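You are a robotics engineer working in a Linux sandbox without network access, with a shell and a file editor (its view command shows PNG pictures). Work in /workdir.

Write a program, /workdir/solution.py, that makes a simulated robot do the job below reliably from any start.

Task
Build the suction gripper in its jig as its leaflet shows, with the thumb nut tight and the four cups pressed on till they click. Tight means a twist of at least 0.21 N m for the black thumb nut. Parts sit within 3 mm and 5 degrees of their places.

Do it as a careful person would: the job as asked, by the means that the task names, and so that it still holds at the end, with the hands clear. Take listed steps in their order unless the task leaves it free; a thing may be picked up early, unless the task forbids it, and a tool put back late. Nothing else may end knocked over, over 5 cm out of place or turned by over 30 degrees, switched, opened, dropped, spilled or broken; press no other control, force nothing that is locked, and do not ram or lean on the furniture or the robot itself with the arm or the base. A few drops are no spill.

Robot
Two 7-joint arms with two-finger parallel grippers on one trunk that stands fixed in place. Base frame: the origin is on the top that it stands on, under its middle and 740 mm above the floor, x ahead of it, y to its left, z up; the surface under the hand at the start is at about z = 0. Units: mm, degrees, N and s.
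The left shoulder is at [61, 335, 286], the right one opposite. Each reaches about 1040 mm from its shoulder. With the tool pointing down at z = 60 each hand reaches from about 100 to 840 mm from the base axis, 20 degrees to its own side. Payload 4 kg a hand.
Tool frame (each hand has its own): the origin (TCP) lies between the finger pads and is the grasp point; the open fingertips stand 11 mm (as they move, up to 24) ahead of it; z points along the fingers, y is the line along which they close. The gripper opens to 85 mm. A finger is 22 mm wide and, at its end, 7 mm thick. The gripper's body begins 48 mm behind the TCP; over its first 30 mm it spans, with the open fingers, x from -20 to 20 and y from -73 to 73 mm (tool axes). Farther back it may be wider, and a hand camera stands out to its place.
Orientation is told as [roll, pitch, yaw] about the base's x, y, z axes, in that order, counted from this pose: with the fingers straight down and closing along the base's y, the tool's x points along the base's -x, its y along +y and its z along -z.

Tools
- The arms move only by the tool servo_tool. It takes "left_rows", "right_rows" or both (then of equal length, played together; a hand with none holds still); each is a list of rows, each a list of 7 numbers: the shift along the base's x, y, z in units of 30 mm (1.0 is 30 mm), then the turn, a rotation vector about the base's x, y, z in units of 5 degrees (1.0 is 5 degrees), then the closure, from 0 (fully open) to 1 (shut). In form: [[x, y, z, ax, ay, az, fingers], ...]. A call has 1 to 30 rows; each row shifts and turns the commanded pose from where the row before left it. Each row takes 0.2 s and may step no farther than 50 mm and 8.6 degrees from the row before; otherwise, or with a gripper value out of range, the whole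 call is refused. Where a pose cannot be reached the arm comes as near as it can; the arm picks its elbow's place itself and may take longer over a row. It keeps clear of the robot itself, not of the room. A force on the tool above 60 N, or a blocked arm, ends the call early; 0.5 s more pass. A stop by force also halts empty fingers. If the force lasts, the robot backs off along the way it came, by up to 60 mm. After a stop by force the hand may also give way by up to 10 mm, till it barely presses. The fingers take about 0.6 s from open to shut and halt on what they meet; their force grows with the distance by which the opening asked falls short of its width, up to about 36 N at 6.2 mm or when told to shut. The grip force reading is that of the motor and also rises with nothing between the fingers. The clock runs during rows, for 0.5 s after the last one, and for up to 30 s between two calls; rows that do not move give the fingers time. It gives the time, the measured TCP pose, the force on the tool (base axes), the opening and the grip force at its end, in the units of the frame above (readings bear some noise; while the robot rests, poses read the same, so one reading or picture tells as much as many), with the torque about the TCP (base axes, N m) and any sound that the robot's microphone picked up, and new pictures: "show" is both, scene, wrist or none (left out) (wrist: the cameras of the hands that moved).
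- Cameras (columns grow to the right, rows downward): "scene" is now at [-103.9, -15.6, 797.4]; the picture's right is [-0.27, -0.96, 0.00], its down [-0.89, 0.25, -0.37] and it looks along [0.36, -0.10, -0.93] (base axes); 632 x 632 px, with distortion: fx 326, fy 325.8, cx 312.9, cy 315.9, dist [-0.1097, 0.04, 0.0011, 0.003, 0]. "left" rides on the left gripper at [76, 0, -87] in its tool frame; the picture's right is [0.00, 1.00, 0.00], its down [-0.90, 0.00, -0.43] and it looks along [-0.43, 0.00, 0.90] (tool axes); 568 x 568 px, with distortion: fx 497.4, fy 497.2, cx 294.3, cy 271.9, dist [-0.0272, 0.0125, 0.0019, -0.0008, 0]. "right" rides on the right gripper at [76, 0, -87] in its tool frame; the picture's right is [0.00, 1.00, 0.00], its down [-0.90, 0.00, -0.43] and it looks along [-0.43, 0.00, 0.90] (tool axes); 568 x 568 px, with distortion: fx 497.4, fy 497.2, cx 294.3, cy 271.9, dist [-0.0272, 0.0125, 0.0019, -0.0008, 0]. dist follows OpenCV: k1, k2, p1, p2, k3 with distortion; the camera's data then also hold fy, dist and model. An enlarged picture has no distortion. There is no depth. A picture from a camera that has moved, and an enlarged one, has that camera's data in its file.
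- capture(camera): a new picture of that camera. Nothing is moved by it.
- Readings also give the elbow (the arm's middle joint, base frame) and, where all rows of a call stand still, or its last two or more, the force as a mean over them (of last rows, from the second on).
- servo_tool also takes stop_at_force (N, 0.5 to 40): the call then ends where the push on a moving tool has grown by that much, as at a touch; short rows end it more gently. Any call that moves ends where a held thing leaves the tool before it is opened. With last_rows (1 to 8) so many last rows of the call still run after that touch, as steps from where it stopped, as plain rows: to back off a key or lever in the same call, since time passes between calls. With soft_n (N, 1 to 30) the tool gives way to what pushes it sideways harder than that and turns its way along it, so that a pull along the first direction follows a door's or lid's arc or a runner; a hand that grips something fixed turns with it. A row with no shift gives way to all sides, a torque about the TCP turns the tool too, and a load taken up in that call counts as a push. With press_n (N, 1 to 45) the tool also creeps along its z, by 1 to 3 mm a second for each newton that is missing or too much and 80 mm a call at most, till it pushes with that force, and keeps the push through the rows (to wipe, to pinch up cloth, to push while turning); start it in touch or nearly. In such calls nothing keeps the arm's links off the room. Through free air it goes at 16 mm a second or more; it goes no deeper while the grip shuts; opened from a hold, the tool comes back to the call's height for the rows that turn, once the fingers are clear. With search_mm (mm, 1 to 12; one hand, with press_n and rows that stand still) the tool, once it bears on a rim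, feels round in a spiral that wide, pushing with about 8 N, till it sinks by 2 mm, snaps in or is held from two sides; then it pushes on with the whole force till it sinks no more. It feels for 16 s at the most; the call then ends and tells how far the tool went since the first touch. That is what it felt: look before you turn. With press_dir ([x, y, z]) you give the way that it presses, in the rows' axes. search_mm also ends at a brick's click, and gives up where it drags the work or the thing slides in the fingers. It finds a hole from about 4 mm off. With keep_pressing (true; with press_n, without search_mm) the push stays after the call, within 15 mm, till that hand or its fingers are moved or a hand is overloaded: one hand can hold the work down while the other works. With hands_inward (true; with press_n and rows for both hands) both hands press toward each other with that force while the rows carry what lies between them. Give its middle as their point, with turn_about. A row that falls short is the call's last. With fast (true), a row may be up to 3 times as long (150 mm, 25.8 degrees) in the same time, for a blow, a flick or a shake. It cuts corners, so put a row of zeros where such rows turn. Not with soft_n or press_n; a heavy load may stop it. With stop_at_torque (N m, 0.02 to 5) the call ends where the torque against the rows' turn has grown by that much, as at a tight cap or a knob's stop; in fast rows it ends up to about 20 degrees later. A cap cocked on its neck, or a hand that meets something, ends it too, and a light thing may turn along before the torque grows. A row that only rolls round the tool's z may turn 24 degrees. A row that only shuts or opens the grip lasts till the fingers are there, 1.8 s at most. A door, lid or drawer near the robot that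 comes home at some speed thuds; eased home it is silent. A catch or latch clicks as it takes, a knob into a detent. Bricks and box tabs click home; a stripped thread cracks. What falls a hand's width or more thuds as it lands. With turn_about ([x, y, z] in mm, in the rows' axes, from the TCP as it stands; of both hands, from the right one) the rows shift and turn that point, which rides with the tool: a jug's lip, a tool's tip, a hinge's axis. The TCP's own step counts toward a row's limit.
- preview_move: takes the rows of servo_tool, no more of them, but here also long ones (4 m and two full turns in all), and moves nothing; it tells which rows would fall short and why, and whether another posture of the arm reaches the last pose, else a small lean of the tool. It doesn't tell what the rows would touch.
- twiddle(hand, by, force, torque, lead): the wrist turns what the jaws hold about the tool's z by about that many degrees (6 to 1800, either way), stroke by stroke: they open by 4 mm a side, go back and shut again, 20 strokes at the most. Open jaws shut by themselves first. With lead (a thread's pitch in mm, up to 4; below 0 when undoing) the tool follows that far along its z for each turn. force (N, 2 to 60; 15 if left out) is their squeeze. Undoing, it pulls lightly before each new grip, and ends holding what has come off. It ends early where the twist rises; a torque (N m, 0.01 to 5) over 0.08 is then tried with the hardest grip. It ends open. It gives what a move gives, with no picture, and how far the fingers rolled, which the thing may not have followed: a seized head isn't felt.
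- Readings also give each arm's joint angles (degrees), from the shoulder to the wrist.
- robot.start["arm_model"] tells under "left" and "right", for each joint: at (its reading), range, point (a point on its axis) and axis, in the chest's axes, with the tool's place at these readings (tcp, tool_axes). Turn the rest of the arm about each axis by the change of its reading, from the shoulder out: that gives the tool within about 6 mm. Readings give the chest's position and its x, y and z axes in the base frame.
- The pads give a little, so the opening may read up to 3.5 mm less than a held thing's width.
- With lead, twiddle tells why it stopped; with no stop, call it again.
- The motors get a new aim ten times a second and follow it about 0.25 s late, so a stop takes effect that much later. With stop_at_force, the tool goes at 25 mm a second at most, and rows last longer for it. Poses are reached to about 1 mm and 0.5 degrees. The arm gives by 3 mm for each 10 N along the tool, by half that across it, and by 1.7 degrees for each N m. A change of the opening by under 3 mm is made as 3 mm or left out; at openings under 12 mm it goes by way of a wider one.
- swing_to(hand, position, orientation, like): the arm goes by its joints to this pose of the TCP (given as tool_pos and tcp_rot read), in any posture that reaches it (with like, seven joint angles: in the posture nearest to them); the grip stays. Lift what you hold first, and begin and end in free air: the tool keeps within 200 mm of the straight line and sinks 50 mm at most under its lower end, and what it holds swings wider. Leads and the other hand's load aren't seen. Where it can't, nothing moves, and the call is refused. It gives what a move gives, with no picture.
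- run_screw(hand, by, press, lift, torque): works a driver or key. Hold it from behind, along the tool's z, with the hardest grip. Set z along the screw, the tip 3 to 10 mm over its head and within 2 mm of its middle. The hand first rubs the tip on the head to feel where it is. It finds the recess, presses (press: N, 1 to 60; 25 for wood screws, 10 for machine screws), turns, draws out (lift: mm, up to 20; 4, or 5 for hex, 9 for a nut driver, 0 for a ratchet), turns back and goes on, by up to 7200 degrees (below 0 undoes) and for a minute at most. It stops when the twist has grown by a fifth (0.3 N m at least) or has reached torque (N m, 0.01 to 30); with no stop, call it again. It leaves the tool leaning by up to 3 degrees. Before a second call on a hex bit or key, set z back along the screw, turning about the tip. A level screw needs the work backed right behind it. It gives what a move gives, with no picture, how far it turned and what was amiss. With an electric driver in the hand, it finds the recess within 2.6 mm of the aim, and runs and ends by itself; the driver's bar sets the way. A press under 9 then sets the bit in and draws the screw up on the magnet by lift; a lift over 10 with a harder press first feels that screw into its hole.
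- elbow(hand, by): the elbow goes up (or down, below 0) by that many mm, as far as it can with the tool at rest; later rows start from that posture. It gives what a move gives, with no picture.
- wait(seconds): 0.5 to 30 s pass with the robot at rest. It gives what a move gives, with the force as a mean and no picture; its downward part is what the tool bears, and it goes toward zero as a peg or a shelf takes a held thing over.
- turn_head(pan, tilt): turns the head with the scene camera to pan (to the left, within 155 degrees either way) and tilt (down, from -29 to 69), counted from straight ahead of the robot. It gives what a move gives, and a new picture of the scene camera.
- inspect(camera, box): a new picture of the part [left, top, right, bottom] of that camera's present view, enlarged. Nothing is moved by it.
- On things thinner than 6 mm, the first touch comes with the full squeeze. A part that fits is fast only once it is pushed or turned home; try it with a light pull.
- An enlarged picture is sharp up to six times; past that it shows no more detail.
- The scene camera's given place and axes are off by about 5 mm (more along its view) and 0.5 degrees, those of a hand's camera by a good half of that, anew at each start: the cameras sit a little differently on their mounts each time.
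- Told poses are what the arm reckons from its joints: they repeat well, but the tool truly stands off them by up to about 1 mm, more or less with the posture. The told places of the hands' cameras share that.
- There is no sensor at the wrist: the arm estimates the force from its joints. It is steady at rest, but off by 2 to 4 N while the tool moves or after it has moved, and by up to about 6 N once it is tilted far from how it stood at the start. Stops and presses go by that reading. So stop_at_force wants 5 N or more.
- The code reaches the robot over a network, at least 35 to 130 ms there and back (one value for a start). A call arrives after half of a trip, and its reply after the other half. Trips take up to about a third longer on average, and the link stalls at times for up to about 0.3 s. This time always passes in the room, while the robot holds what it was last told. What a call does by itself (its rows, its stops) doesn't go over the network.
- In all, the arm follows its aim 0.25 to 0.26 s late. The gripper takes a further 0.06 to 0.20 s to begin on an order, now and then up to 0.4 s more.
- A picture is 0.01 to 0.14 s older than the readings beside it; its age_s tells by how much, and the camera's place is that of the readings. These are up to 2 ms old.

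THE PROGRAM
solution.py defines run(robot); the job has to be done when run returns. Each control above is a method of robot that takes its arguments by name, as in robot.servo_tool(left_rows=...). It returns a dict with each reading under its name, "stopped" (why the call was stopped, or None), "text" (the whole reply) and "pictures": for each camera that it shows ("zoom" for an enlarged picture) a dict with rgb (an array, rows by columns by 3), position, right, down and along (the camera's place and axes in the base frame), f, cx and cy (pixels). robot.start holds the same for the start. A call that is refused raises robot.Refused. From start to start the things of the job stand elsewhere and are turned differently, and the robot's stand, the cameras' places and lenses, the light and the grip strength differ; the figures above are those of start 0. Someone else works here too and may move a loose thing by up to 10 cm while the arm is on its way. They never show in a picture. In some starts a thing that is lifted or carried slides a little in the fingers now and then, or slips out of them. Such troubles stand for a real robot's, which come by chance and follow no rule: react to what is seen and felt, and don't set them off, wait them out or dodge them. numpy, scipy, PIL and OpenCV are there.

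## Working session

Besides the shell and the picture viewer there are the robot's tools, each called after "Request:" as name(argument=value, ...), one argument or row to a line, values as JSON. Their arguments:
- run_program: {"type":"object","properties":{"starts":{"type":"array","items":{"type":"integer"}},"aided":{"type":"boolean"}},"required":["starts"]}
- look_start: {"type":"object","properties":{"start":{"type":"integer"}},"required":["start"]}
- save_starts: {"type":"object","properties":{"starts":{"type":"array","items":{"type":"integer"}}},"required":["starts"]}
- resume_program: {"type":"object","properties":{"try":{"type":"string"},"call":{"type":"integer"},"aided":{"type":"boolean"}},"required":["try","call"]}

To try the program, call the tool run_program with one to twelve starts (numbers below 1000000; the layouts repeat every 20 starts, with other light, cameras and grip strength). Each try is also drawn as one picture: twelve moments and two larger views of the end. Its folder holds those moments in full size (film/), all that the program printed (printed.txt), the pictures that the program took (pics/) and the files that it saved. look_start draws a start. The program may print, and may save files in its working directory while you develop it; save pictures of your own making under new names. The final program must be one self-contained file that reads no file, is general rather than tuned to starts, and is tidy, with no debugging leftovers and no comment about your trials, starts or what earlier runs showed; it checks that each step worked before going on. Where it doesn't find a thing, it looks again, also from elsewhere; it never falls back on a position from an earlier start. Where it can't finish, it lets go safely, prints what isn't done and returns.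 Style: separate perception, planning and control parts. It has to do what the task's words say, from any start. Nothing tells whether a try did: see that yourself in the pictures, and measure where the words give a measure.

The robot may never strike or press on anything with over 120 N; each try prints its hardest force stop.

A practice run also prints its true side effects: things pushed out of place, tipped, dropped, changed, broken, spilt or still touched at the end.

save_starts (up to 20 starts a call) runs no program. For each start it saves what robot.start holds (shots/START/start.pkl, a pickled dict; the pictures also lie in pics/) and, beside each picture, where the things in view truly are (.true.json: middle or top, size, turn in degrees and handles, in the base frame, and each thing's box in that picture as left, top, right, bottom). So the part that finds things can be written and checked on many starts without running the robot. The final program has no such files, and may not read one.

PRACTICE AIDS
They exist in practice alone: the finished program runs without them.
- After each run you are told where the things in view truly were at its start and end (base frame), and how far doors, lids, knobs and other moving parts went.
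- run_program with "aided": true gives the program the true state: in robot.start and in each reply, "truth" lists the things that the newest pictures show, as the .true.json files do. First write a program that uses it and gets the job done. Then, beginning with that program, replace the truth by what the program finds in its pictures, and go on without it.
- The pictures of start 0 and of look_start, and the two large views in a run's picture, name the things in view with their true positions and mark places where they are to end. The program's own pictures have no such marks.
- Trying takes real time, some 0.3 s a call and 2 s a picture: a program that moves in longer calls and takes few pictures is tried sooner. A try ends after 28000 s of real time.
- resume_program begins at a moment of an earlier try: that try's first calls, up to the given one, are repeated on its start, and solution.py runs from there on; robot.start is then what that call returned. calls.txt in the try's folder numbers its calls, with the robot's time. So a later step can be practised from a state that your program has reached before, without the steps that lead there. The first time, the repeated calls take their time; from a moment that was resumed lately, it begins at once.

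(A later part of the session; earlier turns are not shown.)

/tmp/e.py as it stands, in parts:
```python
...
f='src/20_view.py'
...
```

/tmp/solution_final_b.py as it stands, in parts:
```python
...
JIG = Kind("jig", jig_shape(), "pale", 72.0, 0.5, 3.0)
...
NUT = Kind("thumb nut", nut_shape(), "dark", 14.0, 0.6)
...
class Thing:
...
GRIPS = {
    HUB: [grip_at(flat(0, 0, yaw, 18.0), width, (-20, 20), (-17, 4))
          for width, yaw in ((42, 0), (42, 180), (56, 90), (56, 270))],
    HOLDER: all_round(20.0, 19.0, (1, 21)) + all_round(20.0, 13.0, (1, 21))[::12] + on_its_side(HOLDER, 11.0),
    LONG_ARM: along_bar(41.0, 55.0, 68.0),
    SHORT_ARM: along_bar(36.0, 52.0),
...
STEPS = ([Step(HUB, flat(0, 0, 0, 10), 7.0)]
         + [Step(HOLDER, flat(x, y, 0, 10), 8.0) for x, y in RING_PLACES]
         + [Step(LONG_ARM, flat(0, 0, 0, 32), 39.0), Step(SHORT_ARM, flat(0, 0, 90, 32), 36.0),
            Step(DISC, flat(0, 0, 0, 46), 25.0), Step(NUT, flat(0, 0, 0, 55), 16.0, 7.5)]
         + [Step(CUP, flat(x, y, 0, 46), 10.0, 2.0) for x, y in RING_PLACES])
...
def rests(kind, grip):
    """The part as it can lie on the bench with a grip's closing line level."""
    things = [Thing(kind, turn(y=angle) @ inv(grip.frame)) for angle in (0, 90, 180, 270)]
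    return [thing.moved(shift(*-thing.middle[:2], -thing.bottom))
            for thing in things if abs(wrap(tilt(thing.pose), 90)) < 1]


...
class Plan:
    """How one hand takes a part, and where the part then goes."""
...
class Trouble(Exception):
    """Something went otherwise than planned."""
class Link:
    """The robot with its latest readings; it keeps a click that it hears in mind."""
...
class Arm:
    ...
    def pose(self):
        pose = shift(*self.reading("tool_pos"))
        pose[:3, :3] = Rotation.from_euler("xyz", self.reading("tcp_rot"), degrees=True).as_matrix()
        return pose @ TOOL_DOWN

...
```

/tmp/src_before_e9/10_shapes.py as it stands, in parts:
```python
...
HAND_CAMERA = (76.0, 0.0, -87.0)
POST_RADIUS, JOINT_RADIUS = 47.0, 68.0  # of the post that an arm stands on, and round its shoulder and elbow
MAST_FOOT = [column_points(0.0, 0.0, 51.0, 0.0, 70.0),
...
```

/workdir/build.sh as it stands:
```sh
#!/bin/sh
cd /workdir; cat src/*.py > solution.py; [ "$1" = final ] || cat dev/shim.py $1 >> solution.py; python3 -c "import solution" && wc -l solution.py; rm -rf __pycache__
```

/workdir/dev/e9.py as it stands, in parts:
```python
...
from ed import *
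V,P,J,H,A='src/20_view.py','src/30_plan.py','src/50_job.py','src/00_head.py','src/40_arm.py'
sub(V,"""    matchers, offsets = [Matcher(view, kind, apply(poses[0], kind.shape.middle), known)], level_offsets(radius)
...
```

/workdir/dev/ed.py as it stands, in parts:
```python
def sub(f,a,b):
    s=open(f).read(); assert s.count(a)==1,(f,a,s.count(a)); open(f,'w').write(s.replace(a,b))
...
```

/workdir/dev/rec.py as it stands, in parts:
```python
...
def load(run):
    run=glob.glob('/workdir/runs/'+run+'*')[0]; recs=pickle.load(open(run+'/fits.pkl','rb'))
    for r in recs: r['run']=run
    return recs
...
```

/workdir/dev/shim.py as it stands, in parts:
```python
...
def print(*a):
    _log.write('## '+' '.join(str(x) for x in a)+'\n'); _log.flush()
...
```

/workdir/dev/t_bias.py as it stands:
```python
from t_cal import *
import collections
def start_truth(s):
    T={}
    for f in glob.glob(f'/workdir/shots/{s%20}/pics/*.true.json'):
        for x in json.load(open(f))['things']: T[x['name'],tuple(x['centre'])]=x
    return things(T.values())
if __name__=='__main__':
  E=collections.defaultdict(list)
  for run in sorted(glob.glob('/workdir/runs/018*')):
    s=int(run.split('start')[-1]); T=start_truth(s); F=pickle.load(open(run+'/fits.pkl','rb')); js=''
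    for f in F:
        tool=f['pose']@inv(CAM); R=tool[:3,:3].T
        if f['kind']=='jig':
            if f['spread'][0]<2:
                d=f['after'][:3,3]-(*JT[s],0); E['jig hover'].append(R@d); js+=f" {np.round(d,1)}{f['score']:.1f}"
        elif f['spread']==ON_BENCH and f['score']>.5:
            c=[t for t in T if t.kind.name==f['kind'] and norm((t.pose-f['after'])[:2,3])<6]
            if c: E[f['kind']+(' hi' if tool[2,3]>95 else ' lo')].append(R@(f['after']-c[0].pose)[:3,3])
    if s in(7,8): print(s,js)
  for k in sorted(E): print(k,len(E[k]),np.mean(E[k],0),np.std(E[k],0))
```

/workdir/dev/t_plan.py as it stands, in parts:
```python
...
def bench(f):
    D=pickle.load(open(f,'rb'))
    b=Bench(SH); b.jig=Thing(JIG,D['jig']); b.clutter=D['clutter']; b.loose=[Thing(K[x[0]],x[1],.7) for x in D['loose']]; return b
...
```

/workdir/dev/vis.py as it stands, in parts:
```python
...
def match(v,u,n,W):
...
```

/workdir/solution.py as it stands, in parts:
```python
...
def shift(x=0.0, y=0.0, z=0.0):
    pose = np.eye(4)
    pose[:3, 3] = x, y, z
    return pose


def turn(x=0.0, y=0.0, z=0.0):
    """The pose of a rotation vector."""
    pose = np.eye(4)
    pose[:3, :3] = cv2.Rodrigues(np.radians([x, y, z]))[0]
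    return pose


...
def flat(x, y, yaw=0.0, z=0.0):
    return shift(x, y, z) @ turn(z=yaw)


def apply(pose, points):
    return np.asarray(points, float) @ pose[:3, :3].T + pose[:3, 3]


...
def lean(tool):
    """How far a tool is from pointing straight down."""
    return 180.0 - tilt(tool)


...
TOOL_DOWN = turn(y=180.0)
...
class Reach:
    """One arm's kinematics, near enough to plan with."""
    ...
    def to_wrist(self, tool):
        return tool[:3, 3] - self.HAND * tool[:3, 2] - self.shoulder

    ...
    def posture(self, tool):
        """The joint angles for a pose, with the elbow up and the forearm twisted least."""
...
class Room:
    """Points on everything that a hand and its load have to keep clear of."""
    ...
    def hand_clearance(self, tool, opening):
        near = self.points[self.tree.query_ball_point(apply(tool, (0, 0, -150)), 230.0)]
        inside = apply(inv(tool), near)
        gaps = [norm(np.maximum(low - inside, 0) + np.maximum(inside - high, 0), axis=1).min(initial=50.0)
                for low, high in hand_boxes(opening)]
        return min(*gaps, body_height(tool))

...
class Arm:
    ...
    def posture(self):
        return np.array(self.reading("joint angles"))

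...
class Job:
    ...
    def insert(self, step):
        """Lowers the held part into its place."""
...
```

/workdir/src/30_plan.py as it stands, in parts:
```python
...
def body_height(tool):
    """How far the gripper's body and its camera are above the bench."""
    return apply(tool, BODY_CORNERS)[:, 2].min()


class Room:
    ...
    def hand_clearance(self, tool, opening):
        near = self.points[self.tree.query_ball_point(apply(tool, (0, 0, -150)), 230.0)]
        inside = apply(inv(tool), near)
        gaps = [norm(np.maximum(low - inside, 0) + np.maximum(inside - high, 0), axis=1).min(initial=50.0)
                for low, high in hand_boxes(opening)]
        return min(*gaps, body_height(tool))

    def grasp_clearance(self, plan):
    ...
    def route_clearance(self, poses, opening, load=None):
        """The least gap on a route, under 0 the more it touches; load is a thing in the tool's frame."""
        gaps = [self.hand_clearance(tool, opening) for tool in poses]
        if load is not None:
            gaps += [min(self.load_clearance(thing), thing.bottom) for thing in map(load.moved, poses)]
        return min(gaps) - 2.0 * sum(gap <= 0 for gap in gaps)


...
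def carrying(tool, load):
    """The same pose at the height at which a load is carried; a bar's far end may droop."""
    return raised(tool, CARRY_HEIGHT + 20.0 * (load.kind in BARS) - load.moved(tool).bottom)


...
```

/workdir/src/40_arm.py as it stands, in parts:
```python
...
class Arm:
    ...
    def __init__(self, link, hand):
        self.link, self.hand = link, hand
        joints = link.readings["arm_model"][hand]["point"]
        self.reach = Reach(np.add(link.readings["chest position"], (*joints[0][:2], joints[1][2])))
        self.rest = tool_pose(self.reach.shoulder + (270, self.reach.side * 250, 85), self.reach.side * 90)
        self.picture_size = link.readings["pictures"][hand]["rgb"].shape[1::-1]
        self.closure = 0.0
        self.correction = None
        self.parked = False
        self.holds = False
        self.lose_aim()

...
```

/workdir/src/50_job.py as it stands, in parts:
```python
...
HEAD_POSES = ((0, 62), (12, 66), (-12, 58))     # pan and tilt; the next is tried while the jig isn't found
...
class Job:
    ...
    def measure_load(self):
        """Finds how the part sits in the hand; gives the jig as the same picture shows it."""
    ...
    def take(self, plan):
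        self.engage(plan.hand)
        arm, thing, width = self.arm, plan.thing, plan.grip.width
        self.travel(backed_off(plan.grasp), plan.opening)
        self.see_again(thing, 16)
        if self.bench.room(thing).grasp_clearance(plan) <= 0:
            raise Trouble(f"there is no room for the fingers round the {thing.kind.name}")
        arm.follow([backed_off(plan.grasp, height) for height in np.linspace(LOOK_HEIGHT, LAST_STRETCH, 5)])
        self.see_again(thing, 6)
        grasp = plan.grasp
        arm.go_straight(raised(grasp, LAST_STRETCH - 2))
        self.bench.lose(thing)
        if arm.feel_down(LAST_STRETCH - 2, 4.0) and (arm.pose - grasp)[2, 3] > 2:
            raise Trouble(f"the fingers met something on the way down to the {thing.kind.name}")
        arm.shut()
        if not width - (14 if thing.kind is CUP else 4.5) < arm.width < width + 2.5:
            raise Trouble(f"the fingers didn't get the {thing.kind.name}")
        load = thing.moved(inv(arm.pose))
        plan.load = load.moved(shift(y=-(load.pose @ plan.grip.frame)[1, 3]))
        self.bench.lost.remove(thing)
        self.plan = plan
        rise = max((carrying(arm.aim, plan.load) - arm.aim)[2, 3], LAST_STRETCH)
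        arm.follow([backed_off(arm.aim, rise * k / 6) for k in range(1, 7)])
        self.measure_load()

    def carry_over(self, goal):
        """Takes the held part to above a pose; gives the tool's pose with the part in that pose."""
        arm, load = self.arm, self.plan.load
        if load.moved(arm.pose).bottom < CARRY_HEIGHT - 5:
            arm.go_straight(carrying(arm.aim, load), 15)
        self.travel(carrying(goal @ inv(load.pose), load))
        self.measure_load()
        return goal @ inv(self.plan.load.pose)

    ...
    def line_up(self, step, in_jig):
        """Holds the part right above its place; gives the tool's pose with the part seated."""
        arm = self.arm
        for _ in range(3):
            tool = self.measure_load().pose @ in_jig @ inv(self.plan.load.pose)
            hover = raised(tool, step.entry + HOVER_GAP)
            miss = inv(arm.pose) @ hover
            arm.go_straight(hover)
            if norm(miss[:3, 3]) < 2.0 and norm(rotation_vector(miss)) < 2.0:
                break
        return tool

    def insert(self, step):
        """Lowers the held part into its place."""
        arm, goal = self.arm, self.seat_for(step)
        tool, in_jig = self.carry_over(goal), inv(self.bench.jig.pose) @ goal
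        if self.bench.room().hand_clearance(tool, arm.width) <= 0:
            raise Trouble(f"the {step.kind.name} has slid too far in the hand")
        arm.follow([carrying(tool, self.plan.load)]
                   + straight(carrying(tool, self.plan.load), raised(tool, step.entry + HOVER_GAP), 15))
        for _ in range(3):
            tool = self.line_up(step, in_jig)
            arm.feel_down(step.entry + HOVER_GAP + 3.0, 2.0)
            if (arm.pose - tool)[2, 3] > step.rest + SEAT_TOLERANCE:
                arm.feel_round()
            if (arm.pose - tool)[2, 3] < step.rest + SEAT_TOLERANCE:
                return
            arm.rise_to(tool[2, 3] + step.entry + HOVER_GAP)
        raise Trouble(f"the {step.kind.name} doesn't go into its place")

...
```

View /workdir/runs/033_start41/film.png

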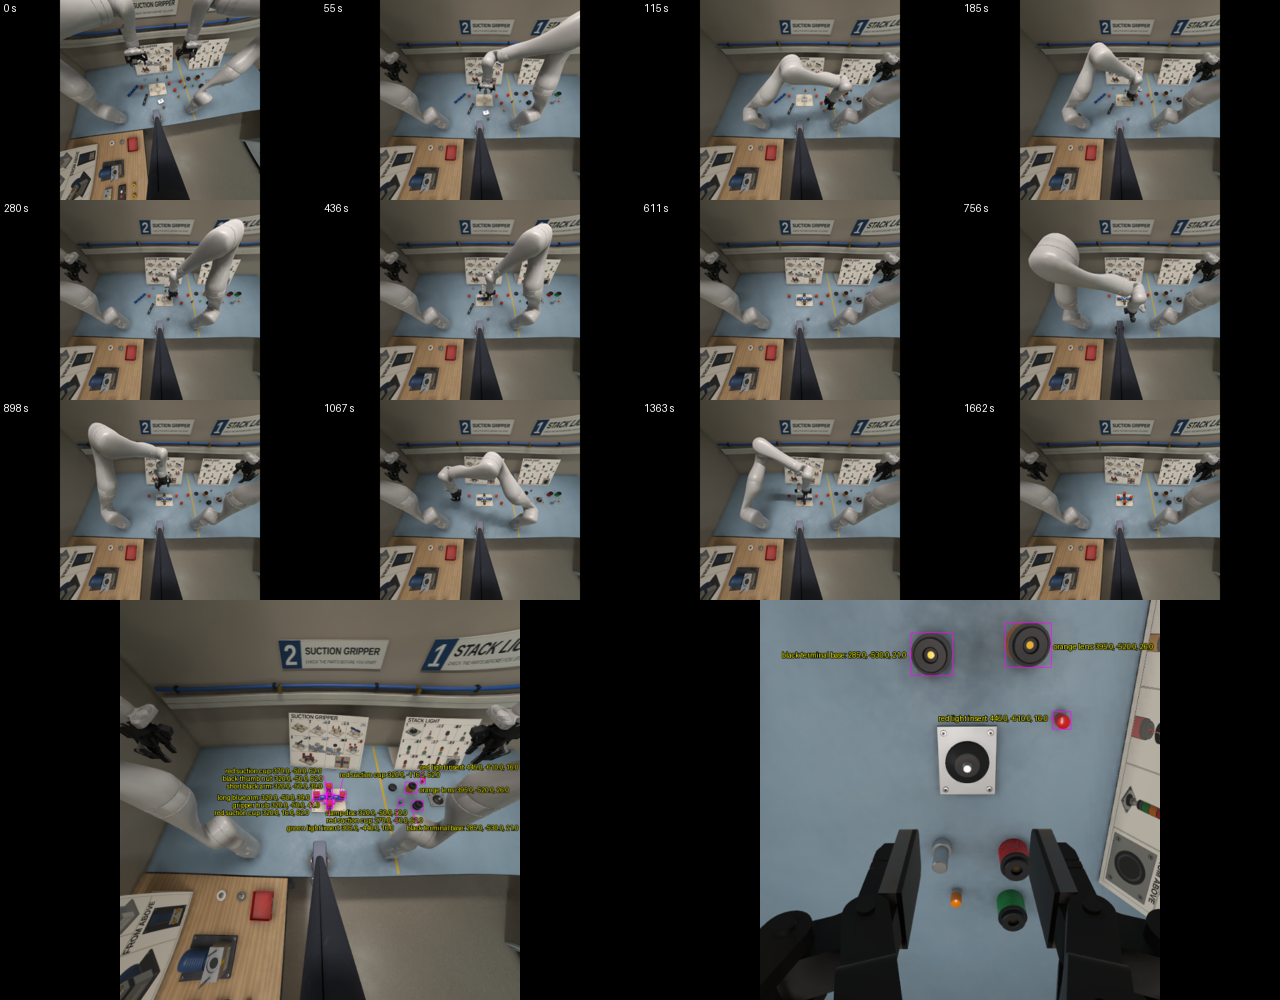

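```bash
cd /workdir; grep -n 'def \|^[A-Z_, ]* = ' src/20_view.py | cut -c1-130; sed -n '/^def clutter_in/,/^def unseen_in/p' src/20_view.py; sed -n '/^def on_bench/,/^def /p' src/20_view.py
```

```text
7:BENCH_X, BENCH_Y = (-40.0, 620.0), (-620.0, 620.0)
8:SEARCH_RADIUS = 75.0    # round a place that a hand's camera examines
9:LEAST_GUESS, LEAST_AGAIN = 0.2, 0.3
10:LEAST_IN_HAND, LEAST_SLID = 0.31, 0.39
11:LEAST_LOCATED, SURELY_LOCATED = 0.48, 0.78
14:def blurred(image, sigma):
18:def sampled(image, pixels):
25:def round_kernel(radius):
30:def bench_warmth(warmths):
41:    def __init__(self, rgb, pose, focal, centre):
47:    def of(cls, picture, correction=np.eye(4)):
52:    def bare(self, offset=np.eye(4)):
56:    def shrunk(self, factor):
65:    def eye(self):
68:    def pixels_of(self, in_camera):
71:    def project(self, points):
74:    def point_at(self, pixels, height):
80:    def scale_at(self, point):
84:    def looked_up(self, mask, pixels):
90:    def shows(self, pixels):
93:    def silhouette(self, pieces, pose):
100:    def hiding(self, pieces, pose, margin=3):
106:    def without(self, things, margin=3):
112:    def among(self, things):
119:    def tones(self):
124:    def edge_field(self):
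133:    def colours(self):
143:        def over_bench(channel):
157:    def edges_of(self, shape, pose):
170:def doubled(normals):
176:def nearest_edges(view, pixels, normals, reach):
191:def fit_edges(views, shape, placed, spread, reaches):
212:        def misfit(trial):
230:def edge_support(view, shape, pose):
240:ON_BENCH = (8.0, 8.0, 0.0, 0.0, 0.0, 8.0)
241:ANYHOW = (6.0, 6.0, 6.0, 12.0, 12.0, 12.0)
244:def refined(views, thing, spread=ON_BENCH, reach=2.5, axes=np.eye(4)):
259:def colour_shares(view, thing):
268:def best_first(things):
278:    def __init__(self, view, kind, place, known=()):
290:    def likeness(self, thing, offsets):
315:def slid_to_match(matchers, thing, offsets):
322:def level_offsets(radius):
326:def found_near(view, kind, poses, radius, known=()):
338:def found_again(view, thing, others, play):
350:def in_all_attitudes(kind, place):
369:def unlike(things, count):
380:def guesses_round(view, kind, place, known):
387:def plausibility(thing, known):
402:def located(views, guesses, known):
408:    def fitted(guess):
414:    def at_its_depth(guess):
430:def colour_spots(view, kind):
448:def on_bench(place):
452:def found_anywhere(view, kind, count):
466:def distinct(things):
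475:def camera_correction(views, jig):
477:    def placed(values):
487:def is_same(known, seen):
493:def is_in_place(views, expected, others):
498:def clutter_in(view):
522:def unseen_in(views):
528:def things_in(views, wanted):
540:STEADY_IN_HAND = (1.0, 0.4, 0.3, 0.1, 0.1, 0.5)
541:SLID_IN_HAND = (3.5, 0.4, 3.5, 0.3, 5.0, 0.5)
544:def fitted_in_hand(view, tool, load, opening):
549:    def fitted(x, z, swing, spread, reach):
def clutter_in(view):
    """Points on whatever else stands on the bench: low things, and boards that lean back at its far side."""
    step = 5.0
    xs, ys = np.arange(BENCH_X[0], BENCH_X[1] + 100, step), np.arange(*BENCH_Y, step)
    cells = grid(xs, ys, [0.0]).reshape(len(xs), len(ys), 3)
    foreign = view.colours["any"] & ~view.hidden
    taken, yellow = (view.looked_up(mask, view.project(cells)).astype(np.uint8)
                     for mask in (foreign, view.colours["brass"]))
    floor_line = cv2.dilate(cv2.morphologyEx(yellow, cv2.MORPH_OPEN, np.ones((17, 1))), np.ones((31, 1)))
    taken = cv2.morphologyEx(taken & ~floor_line, cv2.MORPH_OPEN, np.ones((3, 3)))
    _, labels, sizes, _ = cv2.connectedComponentsWithStats(taken)
    is_board = (sizes[labels, cv2.CC_STAT_AREA] * step ** 2 > 120 ** 2) & (taken > 0) & (cells[..., 0] > 380)
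    points = [np.zeros((0, 3))]
    standing = cells[(taken > 0) & ~is_board]
    for height in np.arange(5, 60, 10):
        standing = standing[view.looked_up(foreign, view.project(standing + height * UP))]
        points.append(standing + height * UP)
    columns = np.flatnonzero(is_board.any(0))
    if len(columns):
        feet = cells[median_filter(is_board.argmax(0)[columns], 15, mode="nearest"), columns]
        points += [feet + height * np.array([0.5, 0.0, 1.0]) for height in np.arange(0, 280, 8)]
    return np.vstack(points)


def unseen_in(views):
def on_bench(place):
    return BENCH_X[0] < place[0] < BENCH_X[1] and BENCH_Y[0] < place[1] < BENCH_Y[1]


def found_anywhere(view, kind, count):
```

```bash
cd /workdir; cat dev/t_plan.py | head -70; python3 - <<'E'
import json,glob
t=json.load(open('/workdir/shots/200/pics/000_scene.true.json'))
t=t if isinstance(t,list) else t.get('things',t)
for x in t: print(x['name'], x.get('centre'), x.get('size'))
E
```

```text
from t_bias import *
from multiprocessing import Pool
SH=[(60,330,285.8),(60,-330,285.8)]; R={'left':Reach(SH[0]),'right':Reach(SH[1])}
K={k.name:k for k in KN.values()}
pit=lambda T:round(math.degrees(math.asin(np.clip(-T[2,0],-1,1))))
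FS=[sorted(glob.glob(r+'/survey*.pkl'),key=lambda f:int(f.split('survey')[-1][:-4]))[0] for r in sorted(glob.glob('/workdir/runs/0[23][0-9]_*')) if glob.glob(r+'/survey*.pkl') and r.split('/')[-1][:3]>='017']
def bench(f):
    D=pickle.load(open(f,'rb'))
    b=Bench(SH); b.jig=Thing(JIG,D['jig']); b.clutter=D['clutter']; b.loose=[Thing(K[x[0]],x[1],.7) for x in D['loose']]; return b
def show(p): return f"{p.thing.kind.name[-4:]} {p.hand[0]} w{p.grip.width:.0f} o{p.opening-p.grip.width:.0f} c{contact(p.load,p.grip):.0f} p{pit(p.grasp)}>{pit(p.goal@inv(p.load.pose))} "+('seat' if p.step else f"t{tilt(p.goal):.0f}")
ATT={HOLDER:[turn(y=90)],CUP:[turn(y=90),turn(y=180)],HUB:[turn(y=90),turn(x=90)],NUT:[turn(y=90),turn(y=180)],DISC:[turn(y=180)],SHORT_ARM:[turn(x=90),turn(x=180)],LONG_ARM:[turn(x=90),turn(x=180)]}
def case(seed,setup=False):
    rng=np.random.default_rng(seed); b=bench(FS[rng.integers(len(FS))]); n=rng.integers(13); s=STEPS[n]
    for st in STEPS[:n]:
        c=[t for t in b.loose if t.kind is st.kind]
        if c: b.loose.remove(c[0])
        b.done.append(st)
    c=[t for t in b.loose if t.kind is s.kind]
    if not c: return None
    o=c[0]; b.loose.remove(o); room=b.room()
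    if len(c)>1: keep=c[1:]; b.loose=[t for t in b.loose if t not in keep]; room=b.room()
    while True:
        u=max(rng.uniform(-.6,1),0); p=o.middle[:2]*(1-u)+u*b.jig.pose[:2,3]+rng.normal(0,40,2)
        t=Thing(s.kind,flat(*p,rng.uniform(0,360))@ATT[s.kind][rng.integers(len(ATT[s.kind]))]); t=t.moved(shift(z=-t.bottom))
        if b.is_over_jig(t.skin): t=t.moved(shift(z=10.2))
        if min(norm(t.middle[:2]-c)-r for c,r in(((60,330),50),((60,-330),50),((0,0),50)))>0 and t.middle[0]>0 and room.load_clearance(t)>3 and not any(t.share_within(k,0)>0 for k in b.known): break
    if '-r' in sys.argv and t.bottom<1 and s.kind in (CUP,NUT,HOLDER):
        a=rng.uniform(0,6.3); d=shift(math.cos(a),math.sin(a))
        for _ in range(200):
            if room.load_clearance(t.moved(d))<1.5 or t.middle[0]<-30: break
            t=t.moved(d)
    if setup: b.loose.append(t); return b,s,t
    b.loose.append(t); out=f'{seed} {s.kind.name} {t.middle.round()} tilt {tilt(t.pose):.0f}:'; t0=time.time(); n=0
    for n in range(7):
        P=next((p for G in b.to_move(s.kind) for L in (EASY_GRASP,math.inf) for x in G for p in Planner(b,R,'left',x).ways(x,s,L)),None)
        if not P: out+=' STUCK'; break
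        r=R[P.hand]; st=b.over_jig(r,0); g=backed_off(P.grasp)
        g1=b.route(r,st,r.posture(st),g,P.opening)[1]
        b.loose.remove(P.thing); a=backed_off(P.grasp,(carrying(P.grasp,P.load)-P.grasp)[2,3]); g2=b.route(r,a,r.posture(a),carrying(P.goal@inv(P.load.pose),P.load),P.grip.width,P.load)[1]; b.loose.append(P.thing)
        out+=' | '+show(P)+(f' GAP{g1:.0f},{g2:.0f}' if min(g1,g2)<8 else '')
        if P.step: break
        P.thing.pose=P.goal
    else: out+=' LOOP'
    return out+f' {time.time()-t0:.0f}s'
if __name__=='__main__':
    a,b=int(sys.argv[1]),int(sys.argv[2])
    with Pool(2) as p: res=[r for r in p.map(case,range(a,b),1) if r]
    for r in res:
        if '-a' in sys.argv or any(w in r for w in('STUCK','LOOP','GAP')): print(r)
    print(len(res),Counter(r.count('|') for r in res))
gripper hub [468.0, -165.0, 31.0] [56.0, 42.0, 61.0]
brass cup holder [256.0, 26.0, 23.0] [20.0, 20.0, 46.0]
brass cup holder [354.0, -268.0, 23.0] [20.0, 20.0, 46.0]
brass cup holder [489.0, -51.0, 23.0] [20.0, 20.0, 46.0]
brass cup holder [288.0, -236.0, 23.0] [20.0, 20.0, 46.0]
long blue arm [395.0, 145.0, 7.0] [158.0, 22.0, 14.0]
short black arm [452.0, 29.0, 7.0] [126.0, 22.0, 14.0]
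clamp disc [248.0, 118.0, 5.0] [34.0, 34.0, 9.0]
black thumb nut [236.0, -346.0, 7.0] [28.0, 28.0, 14.0]
red suction cup [209.0, -77.0, 15.0] [32.0, 32.0, 30.0]
red suction cup [436.0, -251.0, 15.0] [32.0, 32.0, 30.0]
red suction cup [371.0, -410.0, 15.0] [32.0, 32.0, 30.0]
red suction cup [184.0, -181.0, 15.0] [32.0, 32.0, 30.0]
gripper leaflet [634.0, -100.0, 133.0] [420.0, 193.0, 265.0]
black top cover [405.0, -470.0, 9.0] [46.0, 46.0, 17.0]
green light insert [305.0, -490.0, 16.0] [18.0, 18.0, 32.0]
```

```bash
cd /workdir; cat > dev/t_wrist.py <<'E'
import sys,re,glob,pickle,os
sys.path.insert(0,'/workdir'); sys.dont_write_bytecode=True
from solution import *
SH={'l':(60,330,285.8),'r':(60,-330,285.8)}
pat=re.compile(r"^\s*(\d+) t\d+ (\w+) .*? ([lr]) .*?p\[([^\]]*)\] r\[([^\]]*)\].* w([\d.]+) g")
def poses(run):
    for l in open(run+'/log.txt'):
        m=pat.match(l)
        if m:
            p=shift(*eval(m[4])); p[:3,:3]=Rotation.from_euler('xyz',eval(m[5]),degrees=True).as_matrix()
            yield int(m[1]),m[3],p@TOOL_DOWN,float(m[6])
def forearm(reach,tool):
    a,b=reach.posture(tool)[:2]*reach.senses[:2]
    e=apply(flat(*reach.shoulder[:2],a,reach.shoulder[2])@turn(y=b),(0,0,reach.UPPER_ARM)); w=reach.to_wrist(tool)+reach.shoulder
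    return np.linspace(w,e,12)
rows=[]
for run in sorted(glob.glob('/workdir/runs/0[234]*')):
    S=sorted(glob.glob(run+'/survey*.pkl'),key=lambda f:int(f.split('survey')[-1][:-4]))
    if not S or not os.path.exists(run+'/log.txt'): continue
    cl=pickle.load(open(S[0],'rb'))['clutter']; board=cl[cl[:,2]>60]
    if not len(board): continue
    room=Room([board]); best=None
    for n,h,t,w in poses(run):
        F=forearm(Reach(SH[h]),t); d=room.tree.query(F)[0]
        if best is None or d.min()<best[0]: best=(d.min(),int(d.argmin()),n,h,t,w)
    if best:
        d,k,n,h,t,w=best; rows.append((round(d),k,run[-12:],n,h,t[:3,3].round().tolist(),round(lean(t)),round(room.hand_clearance(t,w),1)))
rows.sort()
for r in rows[:14]: print(r)
print(len(rows),[r[0] for r in rows[14::8]])
E
python3 dev/t_wrist.py; python3 - <<'E'
import pickle,numpy as np
cl=pickle.load(open('/workdir/runs/033_start41/survey476.pkl','rb'))['clutter']; b=cl[cl[:,2]>60]
b=b[np.isclose(b[:,2],184)]; print(b[::6].round().tolist())
E
```

```text
(34, 0, '/033_start41', 522, 'r', [354.0, 212.0, 43.0], 61, np.float64(-13.1))
(88, 0, '/032_start31', 524, 'r', [499.0, -389.0, 32.0], 30, np.float64(22.7))
(88, 0, 's/039_start8', 354, 'l', [383.0, 18.0, 28.0], 40, np.float64(23.0))
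(105, 0, '/029_start25', 354, 'l', [358.0, -115.0, 28.0], 40, np.float64(16.6))
(119, 0, '/039_start14', 40, 'r', [342.0, -26.0, 120.0], 44, np.float64(50.0))
(132, 0, 's/039_start3', 180, 'r', [424.0, -234.0, 31.0], 30, np.float64(18.7))
(138, 0, '/032_start13', 626, 'r', [336.0, -252.0, 27.0], 40, np.float64(15.7))
(158, 0, '/033_start36', 277, 'l', [440.0, -73.0, 33.0], 10, np.float64(21.2))
(169, 0, '/029_start32', 261, 'r', [530.0, -269.0, 30.0], 0, np.float64(14.5))
(181, 0, '/033_start46', 321, 'l', [511.0, -199.0, 28.0], 0, np.float64(26.4))
(183, 0, '/029_start28', 316, 'r', [463.0, -294.0, 28.0], 0, np.float64(16.8))
(188, 0, '/029_start27', 305, 'r', [515.0, -124.0, 29.0], 0, np.float64(27.9))
(197, 0, '/033_start37', 80, 'l', [434.0, -239.0, 34.0], 20, np.float64(43.9))
(197, 0, '/033_start45', 305, 'l', [333.0, -134.0, 30.0], 29, np.float64(41.8))
34 [197, 208, 263]
[[637.0, -620.0, 184.0], [637.0, -590.0, 184.0], [637.0, -560.0, 184.0], [637.0, -530.0, 184.0], [642.0, -500.0, 184.0], [642.0, -470.0, 184.0], [662.0, -285.0, 184.0], [642.0, -255.0, 184.0], [642.0, -225.0, 184.0], [642.0, -195.0, 184.0], [642.0, -165.0, 184.0], [642.0, -135.0, 184.0], [642.0, -105.0, 184.0], [642.0, -75.0, 184.0], [642.0, -45.0, 184.0], [642.0, -15.0, 184.0], [642.0, 15.0, 184.0], [642.0, 45.0, 184.0], [642.0, 75.0, 184.0], [642.0, 105.0, 184.0], [642.0, 135.0, 184.0], [642.0, 165.0, 184.0], [747.0, -165.0, 184.0], [642.0, -135.0, 184.0], [642.0, -105.0, 184.0], [642.0, -75.0, 184.0], [642.0, -45.0, 184.0], [642.0, -15.0, 184.0], [642.0, 15.0, 184.0], [642.0, 45.0, 184.0], [642.0, 75.0, 184.0], [642.0, 105.0, 184.0], [642.0, 135.0, 184.0], [642.0, 165.0, 184.0]]
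```

```bash
cd /workdir; cp -r src /tmp/src_final_b; python3 - <<'E'
import sys; sys.path.insert(0,'dev'); sys.dont_write_bytecode=True
from ed import *
J='src/50_job.py'
sub(J,'''    def carry_over(self, goal):
''','''    def tool_for(self, goal):
        """The tool's pose with the held part in a pose; a part that slid may leave the hand no room."""
        load = self.plan.load
        tool = goal @ inv(load.pose)
        if self.bench.room().route_clearance([carrying(tool, load), tool], self.arm.width) <= 0:
            raise Trouble(f"the {load.kind.name} has slid too far in the hand")
        return tool

    def carry_over(self, goal):
''')
sub(J,'''        self.measure_load()
        return goal @ inv(self.plan.load.pose)
''','''        self.measure_load()
        return self.tool_for(goal)
''')
sub(J,'''            tool = self.measure_load().pose @ in_jig @ inv(self.plan.load.pose)
''','''            tool = self.tool_for(self.measure_load().pose @ in_jig)
''')
sub(J,'''        if self.bench.room().hand_clearance(tool, arm.width) <= 0:
            raise Trouble(f"the {step.kind.name} has slid too far in the hand")
''','')
P='src/30_plan.py'
sub(P,'''        return min(*gaps, body_height(tool))
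''','''        wrist_gap = self.tree.query(apply(tool, (0, 0, -Reach.HAND)))[0] - JOINT_RADIUS
        return min(*gaps, body_height(tool), wrist_gap)
''')
sub('src/10_shapes.py','''# of the post that an arm stands on, and round its shoulder and elbow''','''# of the post that an arm stands on, and round its bending joints''')
E
./build.sh; cat dev/xturn.py | head -60; cat dev/xfast.py | head -30; (time python3 dev/t_plan.py 0 160 -r) 2>&1 | tail -12 | cut -c1-220
```

```text
2338 solution.py


# turns parts over and back
_TURNS=[(SHORT_ARM,(1,2,1,0)),(HOLDER,(1,0)),(CUP,(1,2,1,0)),(NUT,(1,2,1,0)),(LONG_ARM,(1,2,1,0)),(HUB,(1,0))]
def _build(self):
    b=self.bench; self.recover(); self.survey()
    for kind,seq in _TURNS:
        for turns in seq:
            for attempt in range(3):
                try:
                    c=sorted([t for t in b.loose if t.kind is kind],key=lambda t:-turns_to_upright(t))
                    if not c: print('NONE LEFT'); break
                    t=c[0]; t.pose=squared(t).pose
                    if turns_to_upright(t)==turns: break
                    want=turns if abs(turns-turns_to_upright(t))==1 else 1
                    plan=next(chain(*[self.planner(t).shifts(t,want,l) for l in (EASY_GRASP,math.inf)]),None)
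                    if plan is None: print('NO PLAN',kind.name,want); break
                    self.take(plan); self.set_down(plan.goal)
                    self.arm.look(); print('SET',kind.name,_vs(b.loose[-1],far=120))
                except Trouble as e:
                    print('TROUBLE',e); self.recover(); self.survey()
    b.done=list(STEPS)
Job.build=_build


# troubles while fastening; a cup and the long bar are first laid upside down
_once=set()
def _first(k):
    new=k not in _once; _once.add(k); return new
_tw0=Arm.twiddle
def _tw(self,*a):
    r=_tw0(self,*a)
    if _first('tw'): raise Trouble('injected while tightening')
    return r
Arm.twiddle=_tw
_ph0=Job.press_home
def _ph(self):
    _ph0(self)
    if _first('ph'):
        self.arm.open_to(45); self.arm.rise_to(130); raise Trouble('injected after the click')
Job.press_home=_ph
_ad0=Job.advance
def _ad(self,step):
    b=self.bench
    if (step.kind is LONG_ARM or step is STEPS[-1]) and _first(step):
        for want in (1,2):
            t=[t for t in b.loose if t.kind is step.kind][0]; t.pose=squared(t).pose
            plan=next(chain(*[self.planner(t).shifts(t,want,l) for l in (EASY_GRASP,math.inf)]),None)
            if plan is None: print('NO PLAN',want); break
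            self.carry_out(plan); self.arm.look(); print('SET',_vs(b.loose[-1],far=120))
        raise Trouble('turned over')
    _ad0(self,step)
Job.advance=_ad
84 suction cup [   5. -188.   15.] tilt 180: |  cup l w32 o18 c9 p30>-60 t90 GAP-2,-2 |  cup r w32 o18 c16 p30>-60 t0 |  cup l w32 o18 c17 p0>0 seat 2s
100 suction cup [  51. -170.   15.] tilt 180: |  cup l w32 o18 c9 p30>-60 t90 GAP-2,-2 |  cup r w32 o18 c16 p30>-60 t0 |  cup r w32 o18 c17 p0>0 seat 3s
112 cup holder [ 188. -326.   10.] tilt 90: | lder l w20 o18 c8 p30>-60 t0 GAP6,29 | lder l w20 o18 c14 p0>0 seat 1s
113 hub [ 139. -143.   28.] tilt 90: | hub l w42 o18 c359 p0>0 t90 | hub l w42 o18 c263 p30>-60 t0 GAP15,-4 | hub l w42 o18 c192 p0>0 seat 1s
121 thumb nut [ 120. -344.    7.] tilt 180: STUCK 5s
123 thumb nut [ 554. -273.   13.] tilt 90: STUCK 3s
159 suction cup [627. -76.  16.] tilt 90: |  cup r w32 o9 c13 p10>10 t90 GAP7,31 |  cup l w32 o18 c16 p30>-60 t0 |  cup l w32 o18 c17 p0>0 seat 2s
158 Counter({3: 101, 2: 30, 1: 15, 4: 10, 0: 2})

real	3m38.867s
user	7m11.073s
sys	0m0.340s
```

```bash
cd /workdir; head -5 dev/t_bias.py | cut -c1-200; cp solution.py /tmp/new_shim.py; cat /tmp/src_final_b/*.py dev/shim.py > solution.py; python3 dev/t_plan.py 84 85 -r -a | head -1 | cut -c1-200;  python3 dev/t_plan.py 100 101 -r -a | head -1| cut -c1-200; python3 dev/t_plan.py 112 114 -r -a | head -2| cut -c1-200; cp /tmp/new_shim.py solution.py; rm -rf __pycache__
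```

```text
from t_cal import *
import collections
def start_truth(s):
    T={}
    for f in glob.glob(f'/workdir/shots/{s%20}/pics/*.true.json'):
84 suction cup [   5. -188.   15.] tilt 180: |  cup l w32 o18 c9 p30>-60 t90 GAP-2,-2 |  cup r w32 o18 c16 p30>-60 t0 |  cup l w32 o18 c17 p0>0 seat 2s
100 suction cup [  51. -170.   15.] tilt 180: |  cup l w32 o18 c9 p30>-60 t90 GAP-2,-2 |  cup r w32 o18 c16 p30>-60 t0 |  cup r w32 o18 c17 p0>0 seat 2s
112 cup holder [ 188. -326.   10.] tilt 90: | lder l w20 o18 c8 p30>-60 t0 GAP6,29 | lder l w20 o18 c14 p0>0 seat 1s
113 hub [ 139. -143.   28.] tilt 90: | hub l w42 o18 c359 p0>0 t90 | hub l w42 o18 c263 p30>-60 t0 GAP15,-4 | hub l w42 o18 c192 p0>0 seat 1s
```

```bash
cd /workdir; sed -n 688,699p runs/033_start41/log.txt | cut -c1-170; cat > /tmp/mk.py <<'E'
import pickle,base64,zlib,numpy as np
D=pickle.load(open('/workdir/runs/033_start41/survey476.pkl','rb'))
V=pickle.load(open('/workdir/runs/033_start41/fits.pkl','rb'))
h=[v for v in V if v['tag']=='held' and v['n']==510][0]
s=pickle.load(open('/workdir/shots/200/start.pkl','rb'))
S=dict(clutter=D['clutter'].round(1).tolist(),loose=[(x[0],x[1].tolist()) for x in D['loose']],jig=D['jig'].tolist(),done=D['done'],cor={k:v.tolist() for k,v in D['cor'].items()},head=D['head'].tolist(),load=h['load'][1].tolist(),model=s['arm_model'])
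print([x[0] for x in S['loose']],S['done'])
blob=base64.b64encode(zlib.compress(repr(S).encode())).decode()
open('/workdir/dev/xlean.py','w').write(f'''

# resumes 033_start41 at call 513, with the nut swivelled in the right hand
import zlib,base64
_S=eval(zlib.decompress(base64.b64decode({blob!r})))
_li0=Link.__init__
def _li(self,robot):
    _li0(self,robot); self.readings['arm_model']=_S['model']
    self.readings['pictures']={{h:dict(rgb=np.zeros((568,568,3))) for h in('left','right')}}
Link.__init__=_li
_ji0=Job.__init__
def _ji(self,robot):
    _ji0(self,robot); b=self.bench; K={{k.name:k for k in GRIPS}}
    b.jig=Thing(JIG,np.array(_S['jig'])); b.clutter=np.array(_S['clutter']); b.done=[STEPS[i] for i in _S['done']]
    b.loose=[Thing(K[n],np.array(p),.7) for n,p in _S['loose'] if n!='thumb nut']
    for h,a in self.arms.items(): a.correction=np.array(_S['cor'][h])
    self.head_offset=np.array(_S['head']); self.head_pose=HEAD_POSES[0]
    self.arms['left'].parked=True; self.arm=self.arms['right']; self.arm.holds=True; self.arm.closure=1.0
    load=Thing(NUT,np.array(_S['load']))
    grip=max(GRIPS[NUT][:24],key=lambda g:(load.pose@g.frame)[1,1]*(1 if (load.pose@g.frame)[2,2]<0 else -1))
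    self.plan=Plan('right',load,grip,load,46.,rests(NUT,grip)[0])
Job.__init__=_ji
''')
E
python3 /tmp/mk.py; ./build.sh dev/xlean.py
```

```text
499 t955 servo_t n1 d[0.0, 0.0, 0.0] r  p[323.2, -45.4, 142.0] r[0.3, -0.5, -120.2] F[0.3, -0.6, -0.4] w46.9 g0 j[-12, 111, 7, 46, 5] e671
500 t956 swing_t r {'like': [-8, 119, -6, 44, -14]} p[239.5, -35.9, 159.0] r[-5.9, -0.9, -143.3] F[0.3, 0.8, -2.4] w46.9 g0 j[-9, 119, -5, 44, -14] e689
501 t958 swing_t r {'like': [-4, 125, -18, 42, -33]} p[155.4, -27.1, 151.0] r[-8.8, -9.7, -165.5] F[-0.5, 0.6, -1.1] w46.9 g0 j[-5, 125, -18, 42, -33] e692
502 t960 swing_t r {'like': [0, 127, -31, 40, -52]} p[71.4, -19.6, 118.1] r[-0.1, -20.0, 171.5] F[0.8, 0.1, -0.9] w46.9 g0 j[-2, 127, -30, 40, -52] e678
503 t960 inspect right
## AGAIN thumb nut s0.61 moved[-0.4, 4.5, 0.0]
504 t962 servo_t n6 d[-0.8, 4.1, -59.6] r  p[69.7, -15.9, 59.1] r[-0.1, -20.0, 171.5] F[-0.4, 0.5, -1.7] w46.9 g0 j[-7, 130, -36, 28, -45] e646
505 t962 inspect right
## AGAIN thumb nut s0.61 moved[1.5, -0.1, 0.0]
506 t964 servo_t n3 d[1.9, 0.1, -2.3] r  p[71.9, -15.7, 56.8] r[-0.1, -20.0, 171.5] F[0.2, -0.3, -1.0] w46.9 g0 j[-7, 130, -36, 28, -44] e644
507 t966 servo_t n9 d[0.0, 0.0, -28.0] r {'stop_at_force': 7.0} p[72.2, -16.0, 28.1] r[0.0, -20.0, 171.5] F[1.6, -0.2, -0.3] w46.9 g0 j[-10, 130, -39, 22, -40] e623
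508 t968 servo_t n3 d[0.0, 0.0, 0.0] r  p[72.2, -16.0, 28.2] r[-0.1, -19.9, 171.5] F[1.6, -0.2, -0.2] w27.9 g24 j[-10, 130, -39, 22, -40] e623
['suction cup', 'suction cup', 'suction cup', 'suction cup', 'thumb nut', 'clamp disc'] [0, 1, 2, 3, 4, 5, 6]
2360 solution.py
```

```bash
cd /workdir; sed -i "s/for i in _S\['done'\]\]/for i in _S['done']+[7]]/; s/if n!='thumb nut'\]/if n=='suction cup']/" dev/xlean.py; grep -c "done'\]+\[7\]" dev/xlean.py; grep -n 'TAKE' runs/033_start41/log.txt | sed -n 9,16p | cut -c1-120; ./build.sh dev/xlean.py
```

```text
1
359:## TAKE clamp disc [482.0, 80.0, 4.0] tilt 0 right open 18.0 touch 4 pitch 0 seat
395:## TAKE clamp disc [467.0, 87.0, 4.0] tilt 0 left open 18.0 touch 4 pitch 0 seat
472:## TAKE clamp disc [319.0, -48.0, 50.0] tilt 1 left open 18.0 touch 4 pitch 0 seat
501:## TAKE thumb nut [111.0, -78.0, 7.0] tilt 0 left open 18.0 touch 8 pitch 0 seat
565:## TAKE clamp disc [320.0, -48.0, 50.0] tilt 1 left open 18.0 touch 4 pitch 0 seat
655:## TAKE clamp disc [319.0, -48.0, 50.0] tilt 1 right open 18.0 touch 4 pitch 0 seat
686:## TAKE thumb nut [60.0, -18.0, 7.0] tilt 0 right open 18.0 touch 4 pitch 20 seat
749:## TAKE thumb nut [376.0, 227.0, 9.0] tilt 177 right open 18.0 touch 4 pitch 0 TO [280.0, 209.0] tilt 180 pitch 3
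2360 solution.py
```

Request:
resume_program(
  try="033_start41",
  call=513,
)

```text
start 41: the program ran to its end; ended at 2237 s after 490 calls; force stops 0; side effects: none; picture: runs/048_start41/film.png
truly, at the start (base frame, mm): gripper hub middle [172.0, -62.0, 31.0], turned -74.0 degrees; brass cup holder middle [297.0, -347.0, 23.0], turned 97.0 degrees; brass cup holder middle [455.0, -175.0, 23.0], turned 65.0 degrees; brass cup holder middle [201.0, -249.0, 23.0], turned -74.0 degrees; brass cup holder middle [436.0, -66.0, 23.0], turned 15.0 degrees; long blue arm middle [342.0, 216.0, 7.0], turned 137.0 degrees; short black arm middle [219.0, 91.0, 7.0], turned 158.0 degrees; clamp disc middle [478.0, 77.0, 5.0], turned -48.0 degrees; black thumb nut middle [109.0, -82.0, 7.0], turned 80.0 degrees; red suction cup middle [365.0, 117.0, 15.0], turned -162.0 degrees; red suction cup middle [279.0, -228.0, 15.0], turned -141.0 degrees; red suction cup middle [378.0, -315.0, 15.0], turned -161.0 degrees; red suction cup middle [366.0, -184.0, 15.0], turned 59.0 degrees; black top cover middle [405.0, -420.0, 9.0], turned -180.0 degrees; green light insert middle [305.0, -440.0, 16.0], turned -180.0 degrees; gripper leaflet middle [634.0, -50.0, 133.0], turned -90.0 degrees
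truly, at the end (base frame, mm): gripper hub middle [320.0, -50.0, 41.0], turned -90.0 degrees; brass cup holder middle [370.0, -50.0, 33.0], turned 126.0 degrees; brass cup holder middle [320.0, -116.0, 33.0], turned 59.0 degrees; brass cup holder middle [320.0, 16.0, 33.0], turned -43.0 degrees; brass cup holder middle [270.0, -50.0, 33.0], turned 22.0 degrees; long blue arm middle [320.0, -50.0, 39.0], turned 91.0 degrees; short black arm middle [320.0, -50.0, 39.0], turned -179.0 degrees; clamp disc middle [320.0, -50.0, 50.0], turned -38.0 degrees; black thumb nut middle [320.0, -50.0, 62.0], turned 170.0 degrees; red suction cup middle [320.0, -116.0, 62.0], turned 166.0 degrees; red suction cup middle [320.0, 16.0, 62.0], turned -125.0 degrees; red suction cup middle [370.0, -50.0, 62.0], turned -23.0 degrees; red suction cup middle [270.0, -50.0, 62.0], turned 74.0 degrees; orange lens middle [395.0, -520.0, 26.0], turned -180.0 degrees; black terminal base middle [285.0, -530.0, 21.0], turned -180.0 degrees; red light insert middle [445.0, -610.0, 16.0], turned -180.0 degrees
```

```bash
cd /workdir; grep -c 'leant\|hardest press' runs/048_start41/log.txt; grep '^##' runs/048_start41/log.txt | grep -v 'AGAIN\|PLACE\|LINED\|GAP \|GUESS' | cut -c1-150 | head -60
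```

```text
0
## HELD thumb nut s0.62 moved[3.2, -0.1, -0.6] [-0.0, 40.8, 0.0] tilt 40.8
## the thumb nut has slid too far in the hand; lowering it where it is
## LOCATED thumb nut s0.78 [374.5, 216.5, 9.5] tilt 1 bottom 2.3 cpu9
## SURVEY [(' cup', 280, -225, 0.7), (' cup', 368, 121, 0.7), (' cup', 367, -181, 0.7), (' cup', 379, -312, 0.7), (' nut', 374, 217, 0.78)] 
## TAKE thumb nut [374.0, 217.0, 7.0] tilt 0 right open 18.0 touch 7 pitch 0 seat
## HELD thumb nut s0.80 moved[-0.4, -0.4, -0.1] [-0.0, -0.0, -0.0] tilt 0.1
## HELD thumb nut s0.69 moved[-0.1, -0.4, -0.0] [-0.0, -0.0, -0.0] tilt 0.1
## HELD thumb nut s0.75 moved[0.0, -0.4, -0.1] [-0.0, -0.0, -0.0] tilt 0.1
## TAKE suction cup [280.0, -225.0, 15.0] tilt 0 left open 18.0 touch 17 pitch 0 seat
## HELD suction cup s0.66 moved[0.1, -0.3, 0.0] [-0.0, 0.0, 0.0] tilt 0.1
## HELD suction cup s0.63 moved[0.1, 0.0, 0.0] [0.0, 0.0, 0.0] tilt 0.1
## HELD suction cup s0.66 moved[0.2, -0.1, -0.0] [0.0, -0.0, -0.0] tilt 0.1
## HELD suction cup s0.68 moved[-0.3, 0.1, -0.1] [0.0, 0.0, -0.0] tilt 0.2
## HELD suction cup s0.69 moved[-0.3, -0.0, -0.1] [0.0, 0.0, -0.0] tilt 0.3
## TAKE suction cup [368.0, 121.0, 15.0] tilt 0 left open 18.0 touch 17 pitch 0 seat
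## HELD suction cup s0.70 moved[0.3, -0.3, 0.0] [-0.0, -0.0, -0.0] tilt 0.1
## HELD suction cup s0.63 moved[-0.6, 0.0, -0.0] [0.0, 0.0, -0.0] tilt 0.3
## HELD suction cup s0.67 moved[-0.4, -0.2, -0.1] [0.0, -0.0, 0.0] tilt 0.3
## TAKE suction cup [367.0, -181.0, 15.0] tilt 0 left open 18.0 touch 17 pitch 0 seat
## HELD suction cup s0.65 moved[0.1, -0.3, 0.1] [-0.0, -0.0, -0.0] tilt 0.0
## HELD suction cup s0.66 moved[-0.1, -0.1, 0.0] [-0.0, -0.0, -0.0] tilt 0.1
## HELD suction cup s0.65 moved[-0.6, 0.2, -0.1] [-0.0, -0.0, -0.0] tilt 0.1
## TAKE suction cup [379.0, -312.0, 15.0] tilt 0 right open 18.0 touch 17 pitch 0 seat
## HELD suction cup s0.52 moved[0.0, -0.9, -0.0] [-0.0, -0.0, -0.1] tilt 0.1
## suction cup: the part has slipped out of the right hand
## LOCATED suction cup NONE cpu10
## LOCATED suction cup NONE cpu10
## LOCATED suction cup NONE cpu10
## LOCATED suction cup NONE cpu10
## LOCATED suction cup NONE cpu12
## SURVEY [] MISSING
## LOCATED suction cup NONE cpu11
## LOCATED suction cup NONE cpu12
## LOCATED suction cup NONE cpu10
## LOCATED suction cup NONE cpu13
## LOCATED suction cup NONE cpu12
## LOCATED suction cup NONE cpu12
## LOCATED suction cup s0.60 [202.9, -230.3, 12.9] tilt 88 bottom -2.2 cpu12
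## suction cup: no suction cup is in sight and in reach
## LOCATED suction cup s0.50 [202.1, -230.6, 12.9] tilt 88 bottom -2.2 cpu13
## SURVEY [(' cup', 202, -231, 0.5)] 
## TAKE suction cup [202.0, -231.0, 13.0] tilt 88 left open 18.0 touch 15 pitch 0 TO [418.0, 223.0] tilt 90 pitch -2
## HELD suction cup s0.68 moved[1.9, -0.4, 0.1] [-0.0, -0.0, -0.0] tilt 87.9
## HELD suction cup s0.64 moved[0.4, 0.2, 0.0] [-0.0, -0.0, -0.0] tilt 90.1
## TAKE suction cup [415.0, 209.0, 16.0] tilt 90 left open 18.0 touch 16 pitch 30 TO [295.0, -286.0] tilt 0 pitch -60
## HELD suction cup s0.71 moved[-0.6, -0.1, -0.0] [-0.0, 0.0, -0.0] tilt 90.0
## HELD suction cup s0.80 moved[-0.7, -0.1, -0.0] [-0.0, -0.0, -0.1] tilt 0.3
## TAKE suction cup [295.0, -286.0, 15.0] tilt 0 left open 18.0 touch 17 pitch 0 seat
## HELD suction cup s0.68 moved[-0.4, 0.1, 0.0] [-0.0, -0.0, -0.0] tilt 0.1
## HELD suction cup s0.66 moved[0.1, -0.3, 0.0] [-0.0, -0.0, 0.0] tilt 0.1
## HELD suction cup s0.71 moved[-0.0, -0.2, -0.1] [-0.0, -0.0, -0.0] tilt 0.1
## cpu 206
```

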